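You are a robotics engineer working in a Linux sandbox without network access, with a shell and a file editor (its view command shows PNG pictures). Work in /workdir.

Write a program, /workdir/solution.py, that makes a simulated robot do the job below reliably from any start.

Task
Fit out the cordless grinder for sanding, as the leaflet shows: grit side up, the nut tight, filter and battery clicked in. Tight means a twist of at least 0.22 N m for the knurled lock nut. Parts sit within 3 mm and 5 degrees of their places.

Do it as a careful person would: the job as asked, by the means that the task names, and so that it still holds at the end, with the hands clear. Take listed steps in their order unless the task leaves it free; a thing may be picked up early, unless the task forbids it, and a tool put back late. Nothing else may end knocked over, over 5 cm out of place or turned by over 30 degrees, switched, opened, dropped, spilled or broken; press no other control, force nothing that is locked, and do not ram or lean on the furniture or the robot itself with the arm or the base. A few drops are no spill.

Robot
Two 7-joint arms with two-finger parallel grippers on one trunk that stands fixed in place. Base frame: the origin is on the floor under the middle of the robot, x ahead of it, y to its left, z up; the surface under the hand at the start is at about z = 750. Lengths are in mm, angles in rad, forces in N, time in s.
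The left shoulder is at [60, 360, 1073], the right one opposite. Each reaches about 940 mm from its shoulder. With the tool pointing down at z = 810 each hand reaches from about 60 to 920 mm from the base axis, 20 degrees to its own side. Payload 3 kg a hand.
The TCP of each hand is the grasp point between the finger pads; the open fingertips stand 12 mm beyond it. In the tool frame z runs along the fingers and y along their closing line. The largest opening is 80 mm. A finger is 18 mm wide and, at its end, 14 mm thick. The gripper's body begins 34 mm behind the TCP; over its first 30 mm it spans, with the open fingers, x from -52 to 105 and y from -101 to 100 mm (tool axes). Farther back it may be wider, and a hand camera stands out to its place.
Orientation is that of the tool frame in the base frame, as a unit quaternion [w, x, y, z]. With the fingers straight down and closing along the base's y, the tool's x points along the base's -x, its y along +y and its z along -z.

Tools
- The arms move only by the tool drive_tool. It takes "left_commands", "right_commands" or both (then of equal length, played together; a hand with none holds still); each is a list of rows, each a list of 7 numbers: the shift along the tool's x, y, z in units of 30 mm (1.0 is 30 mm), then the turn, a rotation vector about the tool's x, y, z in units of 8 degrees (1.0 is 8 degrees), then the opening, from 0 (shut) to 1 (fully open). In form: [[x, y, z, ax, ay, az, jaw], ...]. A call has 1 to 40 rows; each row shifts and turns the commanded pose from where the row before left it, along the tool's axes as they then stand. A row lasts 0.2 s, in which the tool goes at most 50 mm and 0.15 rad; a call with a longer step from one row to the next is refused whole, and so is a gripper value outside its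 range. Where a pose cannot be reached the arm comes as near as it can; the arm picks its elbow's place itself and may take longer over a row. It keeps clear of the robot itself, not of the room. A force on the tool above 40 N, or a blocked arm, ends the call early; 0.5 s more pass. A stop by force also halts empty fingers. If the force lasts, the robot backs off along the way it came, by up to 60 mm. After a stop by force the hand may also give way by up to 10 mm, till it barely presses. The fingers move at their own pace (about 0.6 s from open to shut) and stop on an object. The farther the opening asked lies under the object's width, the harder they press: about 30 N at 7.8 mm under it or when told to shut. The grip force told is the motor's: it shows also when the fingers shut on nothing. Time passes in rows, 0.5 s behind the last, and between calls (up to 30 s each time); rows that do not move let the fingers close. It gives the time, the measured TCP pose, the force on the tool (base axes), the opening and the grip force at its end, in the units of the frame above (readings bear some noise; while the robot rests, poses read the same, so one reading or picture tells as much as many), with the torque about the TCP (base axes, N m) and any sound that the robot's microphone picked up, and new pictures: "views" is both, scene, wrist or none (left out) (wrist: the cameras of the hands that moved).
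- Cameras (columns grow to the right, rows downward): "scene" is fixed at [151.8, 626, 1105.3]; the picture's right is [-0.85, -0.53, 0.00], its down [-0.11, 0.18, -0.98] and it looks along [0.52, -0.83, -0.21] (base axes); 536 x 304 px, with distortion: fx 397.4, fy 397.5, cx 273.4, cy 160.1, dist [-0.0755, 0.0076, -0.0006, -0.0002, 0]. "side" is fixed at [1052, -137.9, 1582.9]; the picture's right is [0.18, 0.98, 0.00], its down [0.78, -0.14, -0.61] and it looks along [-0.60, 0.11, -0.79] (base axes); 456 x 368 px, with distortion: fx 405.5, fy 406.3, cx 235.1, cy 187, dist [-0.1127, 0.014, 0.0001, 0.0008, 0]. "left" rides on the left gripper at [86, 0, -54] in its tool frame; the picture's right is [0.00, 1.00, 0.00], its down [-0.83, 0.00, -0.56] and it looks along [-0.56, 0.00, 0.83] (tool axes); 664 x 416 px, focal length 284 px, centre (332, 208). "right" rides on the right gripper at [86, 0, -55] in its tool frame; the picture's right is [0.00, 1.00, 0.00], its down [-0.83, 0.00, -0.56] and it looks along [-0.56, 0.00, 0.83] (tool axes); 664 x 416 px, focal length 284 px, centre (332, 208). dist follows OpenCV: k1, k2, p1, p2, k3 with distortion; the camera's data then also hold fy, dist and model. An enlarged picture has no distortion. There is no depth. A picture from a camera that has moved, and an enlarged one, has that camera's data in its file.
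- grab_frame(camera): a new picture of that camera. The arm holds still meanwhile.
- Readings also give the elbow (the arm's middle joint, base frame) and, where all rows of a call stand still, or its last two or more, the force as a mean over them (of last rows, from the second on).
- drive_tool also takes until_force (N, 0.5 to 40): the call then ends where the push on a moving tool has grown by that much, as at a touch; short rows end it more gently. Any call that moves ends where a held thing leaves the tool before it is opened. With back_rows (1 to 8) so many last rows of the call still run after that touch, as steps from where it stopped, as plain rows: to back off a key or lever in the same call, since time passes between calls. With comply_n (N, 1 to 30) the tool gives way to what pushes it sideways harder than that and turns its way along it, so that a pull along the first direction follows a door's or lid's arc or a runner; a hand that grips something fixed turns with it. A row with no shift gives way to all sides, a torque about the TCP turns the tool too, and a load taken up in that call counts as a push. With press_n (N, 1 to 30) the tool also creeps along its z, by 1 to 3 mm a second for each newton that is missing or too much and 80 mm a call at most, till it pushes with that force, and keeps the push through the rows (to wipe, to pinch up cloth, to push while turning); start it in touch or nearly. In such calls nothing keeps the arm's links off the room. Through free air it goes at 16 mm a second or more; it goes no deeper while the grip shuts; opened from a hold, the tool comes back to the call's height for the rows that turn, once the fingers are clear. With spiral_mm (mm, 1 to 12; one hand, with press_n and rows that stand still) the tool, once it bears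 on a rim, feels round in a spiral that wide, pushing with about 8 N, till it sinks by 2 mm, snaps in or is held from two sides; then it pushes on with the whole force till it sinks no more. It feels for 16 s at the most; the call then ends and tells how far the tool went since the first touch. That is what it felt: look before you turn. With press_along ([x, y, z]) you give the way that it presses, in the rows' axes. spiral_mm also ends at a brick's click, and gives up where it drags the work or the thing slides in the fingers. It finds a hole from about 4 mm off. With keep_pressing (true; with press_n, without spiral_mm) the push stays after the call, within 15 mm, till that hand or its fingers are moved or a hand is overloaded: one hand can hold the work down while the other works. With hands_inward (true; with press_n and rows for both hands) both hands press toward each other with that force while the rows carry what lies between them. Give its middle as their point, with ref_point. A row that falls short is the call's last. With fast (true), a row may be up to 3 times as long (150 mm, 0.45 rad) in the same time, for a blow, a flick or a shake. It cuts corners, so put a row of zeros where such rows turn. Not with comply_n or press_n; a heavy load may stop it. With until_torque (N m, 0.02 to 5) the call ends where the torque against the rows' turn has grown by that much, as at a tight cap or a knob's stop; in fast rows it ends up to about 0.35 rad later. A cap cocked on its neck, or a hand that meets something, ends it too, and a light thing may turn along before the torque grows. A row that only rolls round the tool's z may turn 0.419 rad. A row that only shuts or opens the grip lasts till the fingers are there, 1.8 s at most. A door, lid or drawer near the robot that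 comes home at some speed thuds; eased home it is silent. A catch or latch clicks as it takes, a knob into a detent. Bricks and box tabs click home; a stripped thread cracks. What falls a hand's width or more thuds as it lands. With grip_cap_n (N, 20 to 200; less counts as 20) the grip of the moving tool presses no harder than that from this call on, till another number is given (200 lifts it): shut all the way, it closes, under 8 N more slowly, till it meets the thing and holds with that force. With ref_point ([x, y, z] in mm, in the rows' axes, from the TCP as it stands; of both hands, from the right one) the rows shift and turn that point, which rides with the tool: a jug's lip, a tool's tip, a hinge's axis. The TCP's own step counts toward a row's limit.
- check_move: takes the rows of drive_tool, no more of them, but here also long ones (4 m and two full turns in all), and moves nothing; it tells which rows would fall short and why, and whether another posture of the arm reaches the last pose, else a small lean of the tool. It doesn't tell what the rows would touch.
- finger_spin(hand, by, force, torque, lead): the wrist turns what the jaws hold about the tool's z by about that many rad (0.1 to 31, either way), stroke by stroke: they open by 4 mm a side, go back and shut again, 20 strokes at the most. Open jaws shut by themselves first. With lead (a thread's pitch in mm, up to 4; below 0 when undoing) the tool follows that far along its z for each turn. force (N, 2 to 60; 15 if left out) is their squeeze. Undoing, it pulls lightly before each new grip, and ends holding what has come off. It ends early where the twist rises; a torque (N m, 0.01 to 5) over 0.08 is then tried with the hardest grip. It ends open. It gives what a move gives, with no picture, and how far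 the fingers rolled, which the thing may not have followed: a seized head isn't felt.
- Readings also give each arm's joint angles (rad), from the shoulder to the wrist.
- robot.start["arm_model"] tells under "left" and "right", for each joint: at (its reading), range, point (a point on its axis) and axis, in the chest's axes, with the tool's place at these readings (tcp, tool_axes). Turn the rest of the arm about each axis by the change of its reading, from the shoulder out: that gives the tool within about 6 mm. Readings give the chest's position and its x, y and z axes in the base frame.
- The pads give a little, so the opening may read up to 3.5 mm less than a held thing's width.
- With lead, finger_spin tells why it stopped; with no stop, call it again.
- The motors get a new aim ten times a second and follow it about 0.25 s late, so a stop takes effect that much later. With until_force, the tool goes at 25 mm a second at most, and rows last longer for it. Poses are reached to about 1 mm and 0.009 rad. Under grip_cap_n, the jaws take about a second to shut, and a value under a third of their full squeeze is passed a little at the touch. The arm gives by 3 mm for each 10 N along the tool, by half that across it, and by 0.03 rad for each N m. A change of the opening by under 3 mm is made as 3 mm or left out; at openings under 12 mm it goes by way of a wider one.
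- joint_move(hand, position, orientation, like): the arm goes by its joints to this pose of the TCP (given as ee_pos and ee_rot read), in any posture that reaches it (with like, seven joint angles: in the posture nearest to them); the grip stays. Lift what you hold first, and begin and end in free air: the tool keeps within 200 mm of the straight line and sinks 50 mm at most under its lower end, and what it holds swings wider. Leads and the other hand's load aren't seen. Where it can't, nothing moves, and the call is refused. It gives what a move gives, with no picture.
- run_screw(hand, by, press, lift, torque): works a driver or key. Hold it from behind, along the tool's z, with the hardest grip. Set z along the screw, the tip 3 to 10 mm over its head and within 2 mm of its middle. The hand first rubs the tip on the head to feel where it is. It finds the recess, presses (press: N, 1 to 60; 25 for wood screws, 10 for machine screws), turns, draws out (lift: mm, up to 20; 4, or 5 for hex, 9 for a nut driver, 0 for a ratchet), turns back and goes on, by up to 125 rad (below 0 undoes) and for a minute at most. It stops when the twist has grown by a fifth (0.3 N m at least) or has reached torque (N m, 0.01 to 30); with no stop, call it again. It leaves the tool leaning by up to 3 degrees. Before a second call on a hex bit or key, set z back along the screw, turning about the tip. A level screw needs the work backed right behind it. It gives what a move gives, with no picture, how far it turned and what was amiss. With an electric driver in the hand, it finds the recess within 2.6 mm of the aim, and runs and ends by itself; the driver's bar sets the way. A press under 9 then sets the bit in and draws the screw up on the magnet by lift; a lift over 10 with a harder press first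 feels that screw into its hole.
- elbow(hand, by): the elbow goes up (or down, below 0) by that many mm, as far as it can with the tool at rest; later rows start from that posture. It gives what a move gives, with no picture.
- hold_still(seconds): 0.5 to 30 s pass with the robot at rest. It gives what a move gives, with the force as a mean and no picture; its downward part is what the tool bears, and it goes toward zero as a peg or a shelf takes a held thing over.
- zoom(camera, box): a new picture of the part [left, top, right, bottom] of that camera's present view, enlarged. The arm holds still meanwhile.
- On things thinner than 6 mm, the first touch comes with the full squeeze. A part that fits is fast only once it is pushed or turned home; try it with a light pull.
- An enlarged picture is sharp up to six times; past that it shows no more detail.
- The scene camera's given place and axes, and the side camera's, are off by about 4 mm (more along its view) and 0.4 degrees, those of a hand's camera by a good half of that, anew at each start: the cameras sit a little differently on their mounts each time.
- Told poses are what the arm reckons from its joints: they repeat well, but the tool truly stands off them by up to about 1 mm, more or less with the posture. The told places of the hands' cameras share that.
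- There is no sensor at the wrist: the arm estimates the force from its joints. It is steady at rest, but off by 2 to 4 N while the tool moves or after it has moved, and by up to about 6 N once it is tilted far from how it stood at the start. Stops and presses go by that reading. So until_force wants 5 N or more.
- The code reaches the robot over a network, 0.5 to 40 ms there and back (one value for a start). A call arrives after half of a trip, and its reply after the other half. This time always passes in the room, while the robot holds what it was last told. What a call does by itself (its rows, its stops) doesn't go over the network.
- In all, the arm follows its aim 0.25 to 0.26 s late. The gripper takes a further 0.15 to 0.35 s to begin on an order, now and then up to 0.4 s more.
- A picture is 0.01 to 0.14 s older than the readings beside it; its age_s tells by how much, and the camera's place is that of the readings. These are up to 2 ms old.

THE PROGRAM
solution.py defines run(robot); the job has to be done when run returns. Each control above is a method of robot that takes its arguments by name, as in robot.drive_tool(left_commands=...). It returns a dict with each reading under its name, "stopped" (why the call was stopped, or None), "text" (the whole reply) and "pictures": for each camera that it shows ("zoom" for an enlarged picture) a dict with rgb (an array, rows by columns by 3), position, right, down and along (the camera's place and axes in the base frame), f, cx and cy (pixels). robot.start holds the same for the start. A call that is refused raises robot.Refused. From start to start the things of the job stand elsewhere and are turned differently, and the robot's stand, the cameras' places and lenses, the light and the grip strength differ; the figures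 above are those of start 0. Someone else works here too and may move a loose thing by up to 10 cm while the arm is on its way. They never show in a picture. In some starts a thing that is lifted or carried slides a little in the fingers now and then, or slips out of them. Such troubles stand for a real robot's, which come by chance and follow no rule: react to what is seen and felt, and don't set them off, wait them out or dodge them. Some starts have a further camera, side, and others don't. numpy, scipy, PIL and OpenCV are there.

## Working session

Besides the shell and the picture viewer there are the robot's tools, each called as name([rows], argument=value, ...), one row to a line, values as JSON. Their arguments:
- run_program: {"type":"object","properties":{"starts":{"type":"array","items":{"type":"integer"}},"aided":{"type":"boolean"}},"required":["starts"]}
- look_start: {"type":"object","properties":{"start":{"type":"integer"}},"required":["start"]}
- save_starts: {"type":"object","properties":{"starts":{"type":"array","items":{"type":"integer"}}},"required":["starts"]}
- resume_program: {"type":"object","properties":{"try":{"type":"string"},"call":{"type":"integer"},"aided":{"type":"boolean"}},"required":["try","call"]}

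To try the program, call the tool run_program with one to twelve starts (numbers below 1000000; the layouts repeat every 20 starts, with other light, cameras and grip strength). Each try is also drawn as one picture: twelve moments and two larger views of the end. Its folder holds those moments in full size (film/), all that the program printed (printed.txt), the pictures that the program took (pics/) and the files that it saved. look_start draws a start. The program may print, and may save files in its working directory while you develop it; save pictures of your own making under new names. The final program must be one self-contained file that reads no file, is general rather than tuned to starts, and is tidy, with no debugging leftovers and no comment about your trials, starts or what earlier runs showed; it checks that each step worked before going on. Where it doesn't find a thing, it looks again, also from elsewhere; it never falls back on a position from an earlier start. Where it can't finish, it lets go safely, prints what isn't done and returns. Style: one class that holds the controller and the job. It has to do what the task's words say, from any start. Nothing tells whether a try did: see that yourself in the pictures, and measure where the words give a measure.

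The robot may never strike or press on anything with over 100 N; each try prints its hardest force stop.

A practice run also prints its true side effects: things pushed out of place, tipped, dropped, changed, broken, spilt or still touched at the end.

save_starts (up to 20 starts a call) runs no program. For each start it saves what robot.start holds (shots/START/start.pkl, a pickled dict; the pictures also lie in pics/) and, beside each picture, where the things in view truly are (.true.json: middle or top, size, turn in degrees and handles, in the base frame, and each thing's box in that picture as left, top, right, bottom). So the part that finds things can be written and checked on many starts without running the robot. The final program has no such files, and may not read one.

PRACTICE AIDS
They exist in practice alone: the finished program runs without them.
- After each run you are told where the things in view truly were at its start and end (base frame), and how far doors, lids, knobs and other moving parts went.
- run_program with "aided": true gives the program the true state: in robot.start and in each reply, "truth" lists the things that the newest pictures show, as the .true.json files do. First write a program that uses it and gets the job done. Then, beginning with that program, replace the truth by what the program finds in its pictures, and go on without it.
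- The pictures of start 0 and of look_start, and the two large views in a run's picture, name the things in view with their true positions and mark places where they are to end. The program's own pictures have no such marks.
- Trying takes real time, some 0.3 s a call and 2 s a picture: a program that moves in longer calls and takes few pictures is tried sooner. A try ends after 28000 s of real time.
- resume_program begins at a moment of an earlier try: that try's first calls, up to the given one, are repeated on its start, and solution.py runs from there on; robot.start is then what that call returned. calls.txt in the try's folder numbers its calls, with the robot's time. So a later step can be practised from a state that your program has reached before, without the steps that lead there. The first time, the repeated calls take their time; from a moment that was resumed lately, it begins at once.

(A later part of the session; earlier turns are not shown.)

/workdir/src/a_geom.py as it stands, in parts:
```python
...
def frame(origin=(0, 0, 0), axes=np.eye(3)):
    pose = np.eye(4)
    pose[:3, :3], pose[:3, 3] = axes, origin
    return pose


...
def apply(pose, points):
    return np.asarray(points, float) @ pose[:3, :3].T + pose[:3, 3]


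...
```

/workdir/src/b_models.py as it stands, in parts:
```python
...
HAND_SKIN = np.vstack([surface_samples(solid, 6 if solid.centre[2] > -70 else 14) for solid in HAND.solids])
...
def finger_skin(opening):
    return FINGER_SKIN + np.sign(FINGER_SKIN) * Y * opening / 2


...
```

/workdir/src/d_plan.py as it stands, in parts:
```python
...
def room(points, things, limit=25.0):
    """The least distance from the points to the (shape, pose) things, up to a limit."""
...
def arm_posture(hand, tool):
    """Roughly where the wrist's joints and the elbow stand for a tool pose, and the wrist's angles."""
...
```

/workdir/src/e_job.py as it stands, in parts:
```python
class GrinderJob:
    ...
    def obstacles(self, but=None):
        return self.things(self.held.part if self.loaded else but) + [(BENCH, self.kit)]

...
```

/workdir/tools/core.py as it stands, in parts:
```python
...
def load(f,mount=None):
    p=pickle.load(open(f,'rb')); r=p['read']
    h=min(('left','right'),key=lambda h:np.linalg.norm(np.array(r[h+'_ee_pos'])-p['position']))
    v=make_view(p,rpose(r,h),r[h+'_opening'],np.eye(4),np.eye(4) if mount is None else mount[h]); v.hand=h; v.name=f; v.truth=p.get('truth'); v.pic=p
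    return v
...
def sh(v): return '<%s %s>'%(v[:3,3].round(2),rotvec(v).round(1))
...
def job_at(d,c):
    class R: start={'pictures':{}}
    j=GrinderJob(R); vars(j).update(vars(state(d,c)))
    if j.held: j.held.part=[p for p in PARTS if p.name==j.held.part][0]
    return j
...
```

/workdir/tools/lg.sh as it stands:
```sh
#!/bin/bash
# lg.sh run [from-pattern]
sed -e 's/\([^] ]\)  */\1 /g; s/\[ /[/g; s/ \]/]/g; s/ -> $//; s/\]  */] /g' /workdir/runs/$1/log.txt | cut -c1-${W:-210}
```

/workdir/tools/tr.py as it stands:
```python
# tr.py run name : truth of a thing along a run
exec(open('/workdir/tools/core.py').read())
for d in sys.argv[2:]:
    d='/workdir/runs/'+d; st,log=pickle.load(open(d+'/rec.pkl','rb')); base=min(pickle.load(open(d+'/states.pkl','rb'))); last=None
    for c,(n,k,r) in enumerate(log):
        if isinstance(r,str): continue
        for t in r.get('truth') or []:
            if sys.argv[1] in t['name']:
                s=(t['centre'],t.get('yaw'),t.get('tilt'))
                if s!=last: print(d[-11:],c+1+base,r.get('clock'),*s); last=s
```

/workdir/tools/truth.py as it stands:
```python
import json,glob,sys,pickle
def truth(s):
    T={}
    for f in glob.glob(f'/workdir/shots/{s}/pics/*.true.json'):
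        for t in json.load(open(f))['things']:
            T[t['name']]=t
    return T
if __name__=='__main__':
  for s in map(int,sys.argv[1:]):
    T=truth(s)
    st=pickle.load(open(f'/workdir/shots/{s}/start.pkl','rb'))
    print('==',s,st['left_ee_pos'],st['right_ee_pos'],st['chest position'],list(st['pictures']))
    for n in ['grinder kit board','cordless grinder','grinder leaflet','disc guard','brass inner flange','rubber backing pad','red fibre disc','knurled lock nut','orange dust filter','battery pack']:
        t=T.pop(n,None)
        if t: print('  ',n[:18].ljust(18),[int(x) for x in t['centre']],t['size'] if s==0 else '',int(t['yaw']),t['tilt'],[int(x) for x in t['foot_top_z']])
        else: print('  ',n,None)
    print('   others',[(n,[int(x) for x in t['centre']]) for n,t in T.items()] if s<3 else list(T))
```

```bash
cd /workdir; for r in 1 4; do W=200 tools/lg.sh 035_start$r | grep -B7 -A2 "passed its limit" | grep -v sight_kit | head -11; echo; done; W=190 tools/lg.sh 035_start4 | grep "battery" | head -5
```

```text
[303] take lock nut {hand=right grip={pose=<[0.2 -0.2 9.9] [-159.8 66.2 21.]> width=36 cost=1.50 fits=False} target=<[0.1 -159.9 6.] [0. 0. -30.]>} !! fingers met something on their way to the lock nu
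[303] approach lock nut {hand=right grip={pose=<[0.2 -0.2 9.9] [-159.8 66.2 21.]> width=36 cost=1.50 fits=False} target=<[0.1 -159.9 6.] [0. 0. -30.]>} -> <[695.3 -226.2 774.3] [-0.9 -0.3 3.9]> (10s)
[303] travel <[701.1 -232.7 826.9] [-161.3 63.6 21.2]> -> 3 calls j [0.3 0.7 -0.1 1.6 0.3 1. -2.5] e [325. -301. 1255.] (9s)
[307] sight lock nut <[87.5 -42.1 6.2] [-0.1 0.1 2.]> -> <[89.4 -45.9 5.6] [-1. -0.2 4.]> m0.90 n129
[308] straddle lock nut <[695.5 -226.3 784.2] [-163.1 61.3 20.5]> 50 !! fingers met something on their way to the lock nut
[309] * right [95.4 -51.9 58.1] F [-1.3 -0.6 0.6] o 50.1 
[310] * right {'until_force': 9} [92.4 -48.5 31.5] F [-0.7 0.3 0.6] o 50.1 {'stops so far': '1, the hardest at 40 N'} stopped in row 8 (right hand): the force on the tool passed its limit at 40 N (the
[310] recover -> (5s)
[310] back_off -> (5s)


[11] take_stock view {'guard': None, 'flange': None, 'lock nut': None, 'filter': None, 'battery': None} -> (143s)
[13] search battery view None -> <[-8.7 432.4 -2.5] [-68.2 66.4 -71.6]> (38s)
[29] take_stock view {'guard': None, 'flange': None, 'lock nut': None, 'filter': None, 'battery': None} -> (31s)
[374] install battery !! the battery could not be fitted
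[374] is_fitted battery -> False
```

```bash
cd /workdir && python3 tools/tr.py flange 035_start10 | head -20; W=190 tools/lg.sh 035_start10 | sed -n '/install flange/,$p' | grep "\* \|sight flange\|search.*<\|sight_held" | head -30
```

```text
035_start10 1 1.0 [507.0, -97.0, 754.0] 177.0 0
035_start10 80 144.5 [507.0, -97.0, 755.0] 177.0 0
035_start10 81 146.0 [506.0, -97.0, 779.0] 177.0 0
035_start10 83 None [507.0, -97.0, 779.0] 177.0 0
035_start10 84 147.8 [511.0, -92.0, 764.0] -180.0 93
035_start10 85 None [511.0, -91.0, 764.0] 178.0 88
035_start10 86 149.1 [511.0, -91.0, 764.0] 179.0 90
035_start10 715 996.2 [511.0, -91.0, 765.0] 174.0 76
035_start10 716 997.7 [511.0, -95.0, 764.0] -180.0 90
[76] sight flange <[-148.8 32.6 -13.2] [-0. -0.5 0.3]> -> <[-146.3 33.1 -13.6] [0. 0.1 -2.3]> m0.96 n130
[78] * right [-147.4 34.1 39.9] F [-1.5 -1.7 0.6] o 44.0 
[79] * right {'until_force': 9} [-145.5 32.8 -4.6] F [-1.4 -1.7 2.4] o 44.0 
[80] * right [-145.5 32.8 -4.6] F [-1.4 -1.8 2.3] o 29.0 
[81] * right {'until_force': 15} [-146.1 32.6 20.] F [-0.1 -0.9 0.1] o 29.0 
[81] sight_held -> in hand <[1.1 -0.1 9.] [0.1 -178.9 0.2]> at <[-147.2 32.6 10.9] [0.2 1.1 -2.3]> m0.96
[86] * right [-169. 31.8 239.] F [-1.1 -0.3 -0.7] o 0.0 
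[87] * right [-168.9 31.6 238.8] F [-0.7 -1.5 -0.8] o 79.9 
[122] * left [-2.7 370.4 238.5] F [-1. 0.6 -0.8] o 79.9 
[439] search flange view [-113.44 -134.58 239.22] -> <[-144.5 38.8 -3.4] [-10.5 -25.7 6.9]> (5s)
[444] sight flange <[-144.5 38.8 -3.4] [-10.5 -25.7 6.9]> -> <[-147.7 40.5 -3.5] [-10.6 -26.1 7.3]> m0.58 n130
[449] sight flange <[-144.5 38.8 -3.4] [-10.5 -25.7 6.9]> -> <[-144.3 38. -3.4] [-8.4 -15.3 8.6]> m0.58 n119
[485] * joint_move {'hand': 'right', 'position': [400.0, -550.0, 1150.0], 'orientation': [0, 0, 1, 0], 'like': [0.0, -0.6, 0.0, 2.4, 0.0, 1.3, 0.0]} [-254.8 -420.4 382.9] F [-0.3 -1.9 0.8] o
[644] * joint_move {'hand': 'left', 'position': [400.0, 390.0, 1150.0], 'orientation': [0, 0, 1, 0], 'like': [0.0, -0.6, 0.0, 2.4, 0.0, 1.3, 0.0]} [-255.8 518.6 382.5] F [0.9 -1. 0.6] o 79.9
[707] search flange view [-111.39 -133.66 238.35] -> <[-144.6 39.6 -4.] [-12.1 -16.4 -12.9]> (6s)
[711] sight flange <[-144.6 39.6 -4.] [-12.1 -16.4 -12.9]> -> <[-141.2 38.3 -4.1] [-12.3 -16.6 -13.]> m0.64 n130
[713] * right [-157.3 52.8 46.] F [0.7 -1.4 0.7] o 44.0 
[714] * right {'until_force': 9} [-143.1 40.5 4.5] F [0. -1.3 4.7] o 44.0 
[715] * right [-143.6 40.6 3.9] F [-1. -1.6 2.] o 9.0 
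[716] * right [-143.6 40.6 4.] F [-1.1 -1.6 2.] o 23.0 
[720] * right [-168.1 40.8 239.] F [-0.9 -1.6 -1.9] o 79.9 
[721] sight flange <[-141.2 38.3 -4.1] [-12.3 -16.6 -13.]> -> <[-144.4 41.2 -3.] [-23.2 -23. -17.5]> m0.61 n131
[725] sight flange <[-144.4 41.2 -3.] [-23.2 -23. -17.5]> -> <[-142.6 36.7 -4.5] [-42. -23. -17.2]> m0.84 n122
[729] sight flange <[-142.6 36.7 -4.5] [-42. -23. -17.2]> -> <[-142.7 35.1 -3.] [-84.5 -34.9 -35.6]> m0.97 n98
[732] * right [-150.6 85.4 20.1] F [-2.8 -2.8 4.2] o 79.9 {'stops so far': '1, the hardest at 56 N'} stopped in row 7 (right hand): the force on the tool passed its limit at 56 N (the readin
[733] * right [-150.6 85.4 20.1] F [-2.8 -2.4 3.9] o 79.9 {'stops so far': '1, the hardest at 56 N'} 
[734] * right [-157.8 125.8 35.7] F [0.3 -2.7 2.2] o 79.9 {'stops so far': '1, the hardest at 56 N'} 
[736] * right [-253.3 -420.7 379.8] F [-0.1 0.9 0.7] o 79.9 {'stops so far': '1, the hardest at 56 N'} 
[737] * joint_move {'hand': 'right', 'position': [400.0, -550.0, 1150.0], 'orientation': [0, 0, 1, 0], 'like': [0.0, -0.6, 0.0, 2.4, 0.0, 1.3, 0.0]} [-254.9 -419.4 380.4] F [-0.4 -0.8 -0.3] 
```

```bash
cd /workdir && W=260 tools/lg.sh 035_start4 | grep -m1 -B3 "stops so far"; W=190 tools/lg.sh 035_start4 | grep "sight battery\|search battery" | head -4; python3 tools/tr.py battery 035_start4; python3 - <<'EOF'
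exec(open('/workdir/tools/core.py').read())
d='runs/035_start1'; j=job_at(d,309); T=frame((695.5,-226.3,784.2),Rotation.from_rotvec([-163.1,61.3,20.5],degrees=True).as_matrix())
for th,p in j.obstacles():
    a,b=room(apply(T,HAND_SKIN),[(th,p)]),room(apply(T,finger_skin(50)),[(th,p)])
    if min(a,b)<25: print(getattr(th,'name',len(th.solids)),round(a,1),round(b,1))
print(room(arm_posture('right',T).links,j.obstacles(),200),sh(j.kit))
st,log=pickle.load(open(d+'/rec.pkl','rb')); print(len(log[309][1]['right_commands']),log[309][2]['text'][:420])
EOF
python3 tools/tr.py nut 035_start1 | head -12
```

```text
[381] * left [-10.3 433.4 91.1] F [-0.8 0.1 0.8] o 0.0 
[382] * left {'until_force': 9} [-8.7 432.6 47.9] F [-0.1 0.6 1.4] o 0.0 
[383] * left {'until_force': 6} [-8.5 433.3 42.6] F [-3.2 -0.5 9.2] o 0.0 stopped in row 16 (left hand): TOUCH
[384] * left {'press_n': 8, 'press_along': [-0.0025072829170857142, -0.019838326238695737, 0.9998000571836454]} [-14.3 403.1 42.7] F [-0.3 0.3 1.] o 0.0 {'stops so far': '1, the hardest at 40 N'} stopped in row 8 (left hand): the force on the tool passed its l
[13] search battery view None -> <[-8.7 432.4 -2.5] [-68.2 66.4 -71.6]> (38s)
[379] sight battery <[-8.7 432.4 -2.5] [-68.2 66.4 -71.6]> -> <[-9. 433.4 0.9] [-68.8 67.6 -71.3]> m0.89 n264
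/035_start4 1 0.9 [595.0, 251.0, 774.0] 80.0 90
/035_start4 383 705.5 [595.0, 251.0, 774.0] -8.0 90
/035_start4 384 707.6 [595.0, 240.0, 774.0] 25.0 90
/035_start4 385 708.8 [595.0, 240.0, 774.0] -180.0 90
28 25.0 1.3
1 6.1 25.0
guard 19.2 25.0
backing pad 15.9 25.0
fibre disc 18.5 25.0
lock nut 25.0 7.7
filter 8.3 -0.7
3 25.0 19.3
127.51635068936987 <[ 605.91 -180.16  768.57] [ 0.1 -0.2 -0.1]>
9 clock: 512.1
left_ee_pos: [400.1, 389.4, 1150.0]
left_ee_rot: [0.002, 0.001, 1.0, 0.003]
left_force: [-0.8, 1.3, -0.2]
left_torque: [-0.18, -0.22, -0.15]
left_opening: 5.0
left_grasp_force: 0.1
left_joint angles: [0.044, -0.703, -0.101, 2.51, -0.073, 1.33, -0.017]
left_elbow: [-81.1, 375.2, 1367.0]
right_ee_pos: [698.2, -228.9, 800.2]
right_ee_rot: [-0.038, 0.928, -0.351, -0.117]
right_force: [-0.7, 0.3, 0.6]
right_t
/035_start1 1 1.4 [692.0, -223.0, 774.0] 76.0 0
/035_start1 233 397.3 [692.0, -225.0, 774.0] 76.0 0
/035_start1 235 399.9 [693.0, -225.0, 774.0] 76.0 0
/035_start1 291 479.5 [693.0, -224.0, 774.0] 80.0 0
/035_start1 350 566.9 [693.0, -225.0, 774.0] 81.0 0
/035_start1 351 568.4 [693.0, -225.0, 799.0] 81.0 0
/035_start1 354 570.5 [693.0, -225.0, 801.0] 81.0 0
/035_start1 355 572.9 [605.0, -342.0, 906.0] 77.0 0
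/035_start1 356 574.2 [605.0, -341.0, 815.0] 77.0 0
/035_start1 357 None [605.0, -341.0, 814.0] 77.0 0
/035_start1 358 576.3 [604.0, -342.0, 782.0] 76.0 0
/035_start1 360 None [605.0, -342.0, 782.0] 76.0 0
```

```bash
cd /workdir && wc -l src/*.py && cat src/a_geom.py src/b_models.py
```

```text
  216 src/a_geom.py
  162 src/b_models.py
  333 src/c_vision.py
  125 src/d_plan.py
  863 src/e_job.py
 1699 total
"""Fit out a cordless grinder for sanding: guard, flange, pad, disc, nut, filter, battery.

Things are small solid models.  Their edges are fitted to the pictures of the hand
cameras to find them, and their volumes are used to plan grips that touch nothing else.
Poses are 4 x 4 matrices; lengths are in mm and angles in degrees.
"""
import itertools
from types import SimpleNamespace as Record

import cv2
import numpy as np
from scipy.spatial.transform import Rotation

# ---------------------------------------------------------------- poses

X, Y, Z = np.eye(3)


def unit(v):
    return v / np.maximum(np.linalg.norm(v, axis=-1, keepdims=True), 1e-9)


def frame(origin=(0, 0, 0), axes=np.eye(3)):
    pose = np.eye(4)
    pose[:3, :3], pose[:3, 3] = axes, origin
    return pose


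def turn(axis, degrees):
    return frame(axes=Rotation.from_rotvec(np.radians(degrees) * np.asarray(axis)).as_matrix())


def inverse(pose):
    return frame(-pose[:3, 3] @ pose[:3, :3], pose[:3, :3].T)


def apply(pose, points):
    return np.asarray(points, float) @ pose[:3, :3].T + pose[:3, 3]


def about(point, motion):
    """The motion with its turn taken about the point."""
    return frame(point) @ motion @ frame(-np.asarray(point, float))


def rotvec(pose):
    return Rotation.from_matrix(pose[:3, :3]).as_rotvec(degrees=True)


def angle(a, b):
    return float(np.degrees(np.arccos(np.clip(unit(a) @ unit(b), -1, 1))))


def swing(a, b):
    """The shortest turn that takes direction a to direction b."""
    return turn(unit(np.cross(a, b) + 1e-8 * np.cross(a, (1, 2, 3))), angle(a, b))


def gap(a, b):
    """Distance and angle between two poses."""
    return np.linalg.norm(a[:3, 3] - b[:3, 3]), np.linalg.norm(rotvec(inverse(a) @ b))


def blend(a, b, share):
    return frame(share * (b[:3, 3] - a[:3, 3])) @ a @ turn(rotvec(inverse(a) @ b), share)


def subdivide(poses, step, turn_step):
    """The poses after the first, with more in between where a step would be too long."""
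    path = []
    for a, b in zip(poses, poses[1:]):
        way, sweep = gap(a, b)
        count = max(1, int(np.ceil(max(way / step, sweep / turn_step))))
        path += [blend(a, b, (i + 1) / count) for i in range(count)]
    return path


# ---------------------------------------------------------------- solids

def box(x, y, z, bevel=0.0, drawn=True):
    """A box; a single number stands for a span to both sides.  Only drawn solids have edges."""
    spans = np.array([(-s, s) if np.isscalar(s) else s for s in (x, y, z)], float)
    half = (spans[:, 1] - spans[:, 0]) / 2
    return Record(centre=spans.mean(1), half=half, radii=None, bevel=bevel, drawn=drawn)


def ring(radii, z, at=(0, 0), arc=180, bevel=0.0, drawn=True):
    """An upright cylinder or tube that spans arc degrees to both sides of +y."""
    inner, outer = (-radii, radii) if np.isscalar(radii) else radii
    return Record(centre=np.array([*at, np.mean(z)]), radii=(inner, outer), arc=np.radians(arc),
                  half=np.array([outer, outer, (z[1] - z[0]) / 2]), bevel=bevel, drawn=drawn)


def mirrored(solid, axis=0):
    twin = Record(**vars(solid))
    twin.centre = solid.centre * np.where(np.arange(3) == axis, -1, 1)
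    return [solid, twin]


def distance(solid, points):
    """Signed distance of points from a solid."""
    x, y, z = (points[..., i] - solid.centre[i] for i in range(3))
    if solid.radii is None:
        a, b = np.abs(x) - solid.half[0], np.abs(y) - solid.half[1]
    else:
        radius = np.hypot(x, y)
        a, b = np.maximum(solid.radii[0] - radius, radius - solid.radii[1]), -99.0
        if solid.arc < 3.1:
            b = radius * np.sin(np.clip(np.abs(np.arctan2(x, y)) - solid.arc, -1.57, 1.57))
    a, b, c = a + solid.bevel, b + solid.bevel, np.abs(z) - solid.half[2] + solid.bevel
    outside = np.sqrt(np.maximum(a, 0) ** 2 + np.maximum(b, 0) ** 2 + np.maximum(c, 0) ** 2)
    return outside + np.minimum(np.maximum(np.maximum(a, b), c), 0) - solid.bevel


def hidden(solids, eye, points):
    """Which points the solids hide from the eye."""
    length = np.linalg.norm(eye - points, axis=1)
    rays = (eye - points) / length[:, None] + 1e-9
    result = np.zeros(len(points), bool)
    for solid in solids:
        offset = points - solid.centre
        nearest = offset - np.minimum((offset * rays).sum(1), 0)[:, None] * rays
        pick = np.flatnonzero(~result & ((nearest ** 2).sum(1) < solid.half @ solid.half))
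        if not len(pick):
            continue
        o, d = offset[pick], rays[pick]
        axes = (0, 1, 2) if solid.radii is None else (2,)
        cuts = [(side * solid.half[i] - o[:, i]) / d[:, i] for i in axes for side in (-1, 1)]
        for radius in solid.radii or ():
            a, b = (d[:, :2] ** 2).sum(1), (o[:, :2] * d[:, :2]).sum(1)
            root = np.sqrt(np.maximum(b * b - a * ((o[:, :2] ** 2).sum(1) - radius ** 2), 0))
            cuts += [(-b - root) / a, (-b + root) / a]
        cuts = np.sort(np.clip(cuts, 0, length[pick]), axis=0)
        between = points[pick] + (cuts[1:] + cuts[:-1])[..., None] / 2 * d
        result[pick] = (distance(solid, between) < -0.25).any(0)
    return result


def spread(low, high, spacing):
    """Evenly spaced values inside a span."""
    count = max(1, int(round((high - low) / spacing)))
    return low + (np.arange(count) + 0.5) * (high - low) / count


def edge_samples(solid, spacing):
    """Rows of: a point on an edge, the normals of the two faces there, the edge's radius."""
    rows, half = [], solid.half
    if solid.radii is None:
        for i, s, t in itertools.product(range(3), (-1, 1), (-1, 1)):
            along, one, two = np.roll(np.eye(3), -i, axis=0) * [[1], [s], [t]]
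            reach = half[i] - solid.bevel
            if reach > 1:
                rows += [(a * along + half * (one + two), one, two)
                         for a in spread(-reach, reach, max(spacing, reach / 25))]
    else:
        for radius, side in zip(solid.radii, (-1, 1)):
            for a in spread(-solid.arc, solid.arc, min(spacing / radius, 0.4)) if radius > 0 else ():
                out = np.array([np.sin(a), np.cos(a), 0])
                rows += [(radius * out + s * half[2] * Z, side * out, s * Z) for s in (-1, 1)]
        for end in (-1, 1) if solid.arc < 3.1 else ():
            out = np.array([end * np.sin(solid.arc), np.cos(solid.arc), 0])
            face = end * np.cross(out, Z)
            for radius, s in zip(solid.radii, (-1, 1)):
                rows += [(radius * out + z * Z, face, s * out) for z in spread(-half[2], half[2], spacing / 3)]
                rows += [(r * out + s * half[2] * Z, face, s * Z) for r in spread(*solid.radii, spacing / 2)]
    return np.array([[*(solid.centre + p), *one, *two, solid.bevel] for p, one, two in rows])


def surface_samples(solid, spacing):
    """Points all over a solid's surface."""
    def steps(low, high, size):
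        return np.linspace(low, high, int(np.ceil((high - low) / size)) + 1)
    if solid.radii is None:
        grid = np.stack(np.meshgrid(*[steps(-h, h, spacing) for h in solid.half]), -1).reshape(-1, 3)
        grid = grid[(np.abs(grid) > solid.half - 1e-6).any(1)]
        core = np.clip(grid, solid.bevel - solid.half, solid.half - solid.bevel)
        return solid.centre + core + solid.bevel * unit(grid - core)
    points = solid.centre + np.array([
        (r * np.sin(a), r * np.cos(a), z) for r in steps(max(solid.radii[0], 1), solid.radii[1], spacing)
        for a in steps(-solid.arc, solid.arc, spacing / r) for z in steps(-solid.half[2], solid.half[2], spacing)])
    return points[distance(solid, points) > -0.01]


def shape(solids, spacing=2.5, rough=0.5, by_rim=False, **traits):
    """A thing made of solids, whose true edges lie within rough of the model's."""
    drawn = [solid for solid in solids if solid.drawn]
    skin = np.vstack([surface_samples(s, max(6.0, s.half.max() / 10)) for s in solids])
    barrels = [[*(s.centre + z * Z), side * s.radii[1]] for s in drawn if s.radii and s.arc > 3.1 for side in (-1, 1)
               for z in spread(s.bevel - s.half[2], s.half[2] - s.bevel, min(spacing, 2))]
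    return Record(solids=solids, skin=skin, middle=(skin.min(0) + skin.max(0)) / 2, rough=rough, by_rim=by_rim,
                  edges=np.vstack([edge_samples(s, spacing) for s in drawn]),
                  barrels=np.reshape(barrels, (-1, 4)), **traits)


def outline(edges, eye):
    """For the edges that face the eye: point, outward normal across the view, whether on the rim."""
    point, one, two, bevel = edges[:, :3], edges[:, 3:6], edges[:, 6:9], edges[:, 9:]
    sight = unit(eye - point)
    first, second = (one * sight).sum(1) > 0, (two * sight).sum(1) > 0
    across, rim = np.cross(np.cross(one, two), sight), first ^ second
    keep = (rim | (first & (bevel[:, 0] < 3))) & (np.linalg.norm(across, axis=1) > 0.3)
    across = unit(across) * np.where((across * (one + two)).sum(1) < 0, -1, 1)[:, None]
    point = point + bevel * (np.where(rim[:, None], across, unit(one + two)) - one - two)
    return point[keep], across[keep], rim[keep]


def barrel_outline(barrels, eye):
    """The same for the sides of upright cylinders, from rows of a point on the axis and a signed radius."""
    sight, radius = (eye - barrels[:, :3]) * (1, 1, 0), np.abs(barrels[:, 3:])
    toward = np.minimum(radius / (np.linalg.norm(sight, axis=1, keepdims=True) + 1e-9), 1)
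    across = toward * unit(sight) + np.sign(barrels[:, 3:]) * np.sqrt(1 - toward ** 2) * np.cross(Z, unit(sight))
    point = barrels[:, :3] + radius * across
    keep = (toward[:, 0] < 1) & (np.abs(unit(eye - point)[:, 2]) < 0.9)
    return point[keep], across[keep], keep[keep]


# ---------------------------------------------------------------- the things of the job

def tint(hue, saturation, value=(0.08, 9)):
    """A test for pixels of a colour, on white-balanced HSV."""
    def test(hsv):
        h, s, v = np.moveaxis(hsv, -1, 0)
        return (((h - hue[0]) % 360 <= hue[1] - hue[0]) & (s >= saturation[0]) & (s <= saturation[1])
                & (v >= value[0]) & (v <= value[1]))
    return test


def grey(value):
    green, plain = tint((75, 175), (0.065, 1), (0.2, 9)), tint((0, 360), (0, 0.33), value)
    return lambda hsv: plain(hsv) & ~green(hsv)


# The kit's frame: on the board's top under the spindle, y along the grinder to its battery, z up.
BENCH_Z = 750
BOARD = box((-130, 360), (-205, 395), (-18, 0), 0.5)
DISC_POST, PAD_POST = np.array([110, 45, 36]), np.array([110, 180, 28])
SPINDLE_TOP, POST_RADIUS, RIM_RADIUS = 119, 12.9, 49.9
RIM_DEPTH = 13  # how far the fingers reach over the rim of the pad and of the disc
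SPINDLE = shape([ring(4.1, (112, SPINDLE_TOP)), ring(4.8, (80, 116), bevel=0.5)], spacing=0.8, rough=0.3)
KIT = shape([
    BOARD, *SPINDLE.solids, ring(20, (70, 84), bevel=2.5), ring(29, (66, 71.7), bevel=1),
    box(3.5, (-25, -19), (70, 82), 0.7),                                             # key
    ring(31, (12, 66), bevel=5, drawn=False), box(27, (0, 56), (14, 69), 9, drawn=False),
    box(27.9, (38, 200), (14, 70), 9), box(7.1, (81, 119), (69, 70.3)),              # body, label
    box((-33, -27), (80, 108), (34, 52), drawn=False),                               # switch
    box(17.7, (123, 127), (68, 72.7), 1.5), box(17.7, (173, 177), (68, 72.7), 1.5),  # filter's ribs
    box(29, (189.8, 200.2), (11, 72), 2), box(28.9, (198, 250), (10, 16), 1),        # battery's seat
    *mirrored(box((15.6, 26), (199, 207), (16, 68), 0.8)),
    *mirrored(box((29.6, 44), (-4, 29.6), (0, 44), 0.5)),                            # cradle
    *mirrored(box((29.6, 44), (175, 199), (0, 44), 0.5)),
    box(20, (-46, -32.8), (0, 52), 0.5), box(24, (250.8, 262), (0, 15), 0.5),
    ring(POST_RADIUS, (0, 36), DISC_POST[:2]), ring(4, (36, 43), DISC_POST[:2], drawn=False),
    ring(POST_RADIUS, (0, 28), PAD_POST[:2]), ring(4, (28, 36), PAD_POST[:2], drawn=False),
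    box((83, 127), (340, 360), (0, 7.5), 0.5),                                       # guard's rest
], spacing=4)
PURPLE = tint((262, 345), (0.11, 1), (0.15, 9))
PURPLE_MIDDLE = np.array([0, 110, 60])
LEAFLET = shape([box((0, 120), 210, (0, 328))], spacing=50)
LEAFLET_POSE = frame((163, 95, 2)) @ turn(Y, 35)

# Edges of a finger as its hand's camera sees them; y counts from the face of the pad.
FINGER_EDGES = np.array([
    [(8.75, 9.6, -4.5), (8.75, 9.6, 8.5)], [(8.75, 14.55, -4.5), (8.75, 14.55, 8.5)],
    [(8.2, 0.5, 10.45), (8.2, 13.5, 10.45)], [(-8.75, 0.5, -5.3), (-8.75, 7.5, -5.3)],
    [(8, 8.45, -5.3), (-8, 8.45, -5.3)], [(8.75, 16.3, -6), (8.75, 25, -19)],
    [(-8.75, 0, -4.8), (-8.75, 0, 1)]])


def finger_solids(opening, margin=0.0):
    """The two fingers in the tool frame."""
    side = opening / 2
    return [*mirrored(box(8.8 + margin, (side - margin, side + 14.6 + margin), (-5.5 - margin, 12 + margin)), 1),
            *mirrored(box(10 + margin, (side + 8, side + 21 + margin), (-15, -5)), 1),
            *mirrored(box(10.5 + margin, (side + 12, side + 26.5 + margin), (-36, -14)), 1)]


# The rest of the hand: body, wrist, counterweight, camera and its bracket.
HAND = Record(solids=[
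    box(21, 101, (-95, -34), 5), box(28, 99, (-160, -85), 8), ring(34, (-112, -80)), ring(46, (-190, -108)),
    box((-52, -21), 17, (-83, -46)), box((68, 105), 15, (-84, -46), 8), box((21, 70), 7, (-98, -64))])
HAND_SKIN = np.vstack([surface_samples(solid, 6 if solid.centre[2] > -70 else 14) for solid in HAND.solids])
FINGER_SKIN = np.vstack([surface_samples(solid, 5) for solid in finger_solids(0.01)])
CAMERA = frame((86, 0, -54.5), np.column_stack([Y, (-0.827, 0, -0.562), (-0.562, 0, 0.827)]))
DOWN, LEVEL = turn(Y, 180), frame(axes=np.column_stack([Y, Z, X]))
TIP, HEEL = 12.3, -5.3  # where a finger's pad ends and begins along the tool's z


def finger_skin(opening):
    return FINGER_SKIN + np.sign(FINGER_SKIN) * Y * opening / 2


def grips(point, yaws, tilts, width, cost=0.0, fitting_tilt=45):
    """Grips in a part's frame whose fingertips reach down to a point, tilted about the closing line.

    Those tilted by more than fitting_tilt only serve to set the part down for another grip.
    """
    found = []
    for yaw, tilt in itertools.product(yaws, tilts):
        share = np.clip(tilt / 45, -1, 1)
        rise = 8.8 * (1 - abs(share)) * abs(np.sin(np.radians(tilt)))
        pose = frame(point + rise * Z) @ turn(Z, yaw) @ DOWN @ turn(Y, tilt) @ frame((8.8 * share, 0, -TIP))
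        found.append(Record(pose=pose, width=width, cost=cost + abs(tilt) / 10, fits=abs(tilt) <= fitting_tilt))
    return found


def girdle(points, yaws, width, reach=8):
    """Grips from all round a closing line, for turning a part over; the fingertips reach beyond a point."""
    return [Record(pose=frame(point) @ turn(Z, yaw) @ turn(Y, a) @ frame((reach - TIP) * Z), width=width, cost=8,
                   fits=False) for point, yaw, a in itertools.product(points, yaws, ALL_ROUND)]


def rim_grip(part, lift, slope, play=0.0, depth=RIM_DEPTH, pivot=POST_RADIUS):
    """A grip that reaches by depth over the -x rim of a flat round part, in the frame in which that rested.

    The lower finger has tipped the part by lift about a pivot beyond its middle, the fingers
    point down by slope, and the upper one stands off the part by play.
    """
    skew = np.radians(slope - lift)
    width = depth * np.tan(skew) + (part.thickness + play) / np.cos(skew)
    rim = apply(about(pivot * X, turn(Y, lift)), (-RIM_RADIUS, 0, part.underside))
    return Record(pose=frame(rim) @ turn(Y, slope) @ LEVEL @ frame((0, width / 2, depth - TIP)), width=width)


# rests: how a part lies on a flat top; leans: how it may tip over an edge;
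# period: the turn about its z after which it looks the same (0 for round parts);
# seat: its place in the kit's frame; entry: how far above that it first meets the grinder.
FLAT, EITHER_FACE, ANY_LEAN = [np.eye(4)], [np.eye(4), turn(X, 180)], range(10, 81, 10)
ANY_FACE = [turn(X, a) for a in (0, 90, 180, 270)] + [turn(Y, 90), turn(Y, -90)]
ALL_ROUND, TILTS = range(0, 360, 15), range(-45, 46, 15)
ORANGE = tint((15, 36), (0.42, 1), (0.15, 9))
GRIT, BACKING = tint((-10, 24), (0.15, 0.8)), tint((195, 235), (0.17, 0.7))
GUARD = shape(
    [ring((20.5, 23.9), (0, 9.8), arc=166.7), ring((23.8, 54.1), (8, 9.5), arc=90),
     ring((54.1, 56), (8, 33.6), arc=90)],
    name="guard", colour=grey((0, 0.78)), rests=[turn(X, a) for a in (0, -13, -90, 180)], leans=(12, 24), period=360,
    seat=frame((0, 0, 72)), entry=12,
    grips=[grip for yaw in range(-60, 61, 20) for grip in
           grips(apply(turn(Z, yaw), (0, 55, 14)), (yaw, yaw + 180), (-20, 0, 20), 4, abs(yaw) / 40)]
    + girdle([(0, 0, 2)], (-90, 90), 48, 4))
GUARD_PIVOT = np.array([0, 24, 72])  # the rear edge of the seated guard's ring, about which it may tip
GUARD_BACK = np.array([0, 56, 33.6])  # the top of its wall's middle
PROP = frame((0, 8.8, 4)) @ turn(Z, -90) @ DOWN
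RING_GRIP = frame((0, -1, 86)) @ turn(X, 6) @ frame(axes=np.column_stack([Z, X, Y])) @ frame(-TIP * Z)
FLANGE = shape(
    [ring((5.2, 15), (-4.5, 4.5), bevel=0.8)], 1.5,
    name="flange", colour=tint((39, 66), (0.15, 1)), rests=FLAT, leans=ANY_LEAN, period=0,
    seat=frame((0, 0, 88.5)), entry=35, grips=grips(-3.3 * Z, ALL_ROUND, TILTS, 30, fitting_tilt=0))
PAD = shape(
    [ring((5.2, RIM_RADIUS), (10, 14), bevel=0.8), ring((5.2, 15), (0, 3), bevel=0.5),
     *(ring((5.2, radius), (z, 10.5), drawn=False) for radius, z in ((22, 4), (31, 6), (40, 8)))],
    name="backing pad", colour=grey((0, 0.95)), rests=EITHER_FACE, leans=ANY_LEAN, period=0,
    seat=frame((0, 0, 93)), entry=26, by_rim=True, underside=10, thickness=4)
DISC = shape(
    [ring((5.6, RIM_RADIUS), (0, 1.5))],
    name="fibre disc", colour=lambda hsv: GRIT(hsv) | BACKING(hsv), rests=FLAT, leans=ANY_LEAN, period=0,
    seat=frame((0, 0, 107)), entry=12, by_rim=True, underside=0, thickness=1.5)
NUT = shape(
    [ring((5.3, 17.4), (-6, 6), bevel=0.3)], 1.5, rough=1.1,
    name="lock nut", colour=grey((0.1, 9)), rests=FLAT, leans=ANY_LEAN, period=0,
    seat=frame((0, 0, 114.5)), entry=10.5, grips=grips(-4.3 * Z, ALL_ROUND, TILTS, 36, fitting_tilt=0))
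FILTER = shape(
    [box(32, 22, (34.5, 36.5), 0.5), *mirrored(box((29.7, 32), 22, (0, 36), 0.5)), box(4, 15, (35, 49), 1.2)],
    name="filter", colour=ORANGE, rests=ANY_FACE + [turn(Y, 156), turn(Y, 204)], leans=(20,), period=180,
    seat=frame((0, 150, 38.2)), entry=32,
    grips=(grips(37.7 * Z, (-90, 90), TILTS, 8, fitting_tilt=30) + girdle([(0, 0, 22)], (-90, 90), 64)
           + girdle([(-27, 0, 31), (27, 0, 31)], (0, 180), 44)))
BATTERY = shape(
    [box(28, 21, 38, 1.5), box(15, (-27, -18), (-38, 14), 1.5), box(13, (20, 21.2), (17, 31))],
    name="battery", colour=grey((0, 0.78)), rests=ANY_FACE, leans=(11, 22), period=360,
    button=np.array([(x, 21.6, z) for x in (-9, 0, 9) for z in (21, 24, 27)]),
    seat=frame((0, 229, 54)), entry=56,
    grips=(grips(10 * Z, (-90, 90), range(-75, 76, 15), 56, fitting_tilt=0)
           + grips(15.5 * Z, (0, 180), range(-75, 76, 15), 43, 2, fitting_tilt=-1)
           + girdle([-18 * Z, 0 * Z, 18 * Z], (-90, 90), 56) + girdle([(0, -3, -18), (0, -3, 0)], (0, 180), 48)))
PARTS = [GUARD, FLANGE, PAD, DISC, NUT, FILTER, BATTERY]
FASTENED = [NUT.name, FILTER.name, BATTERY.name]
```

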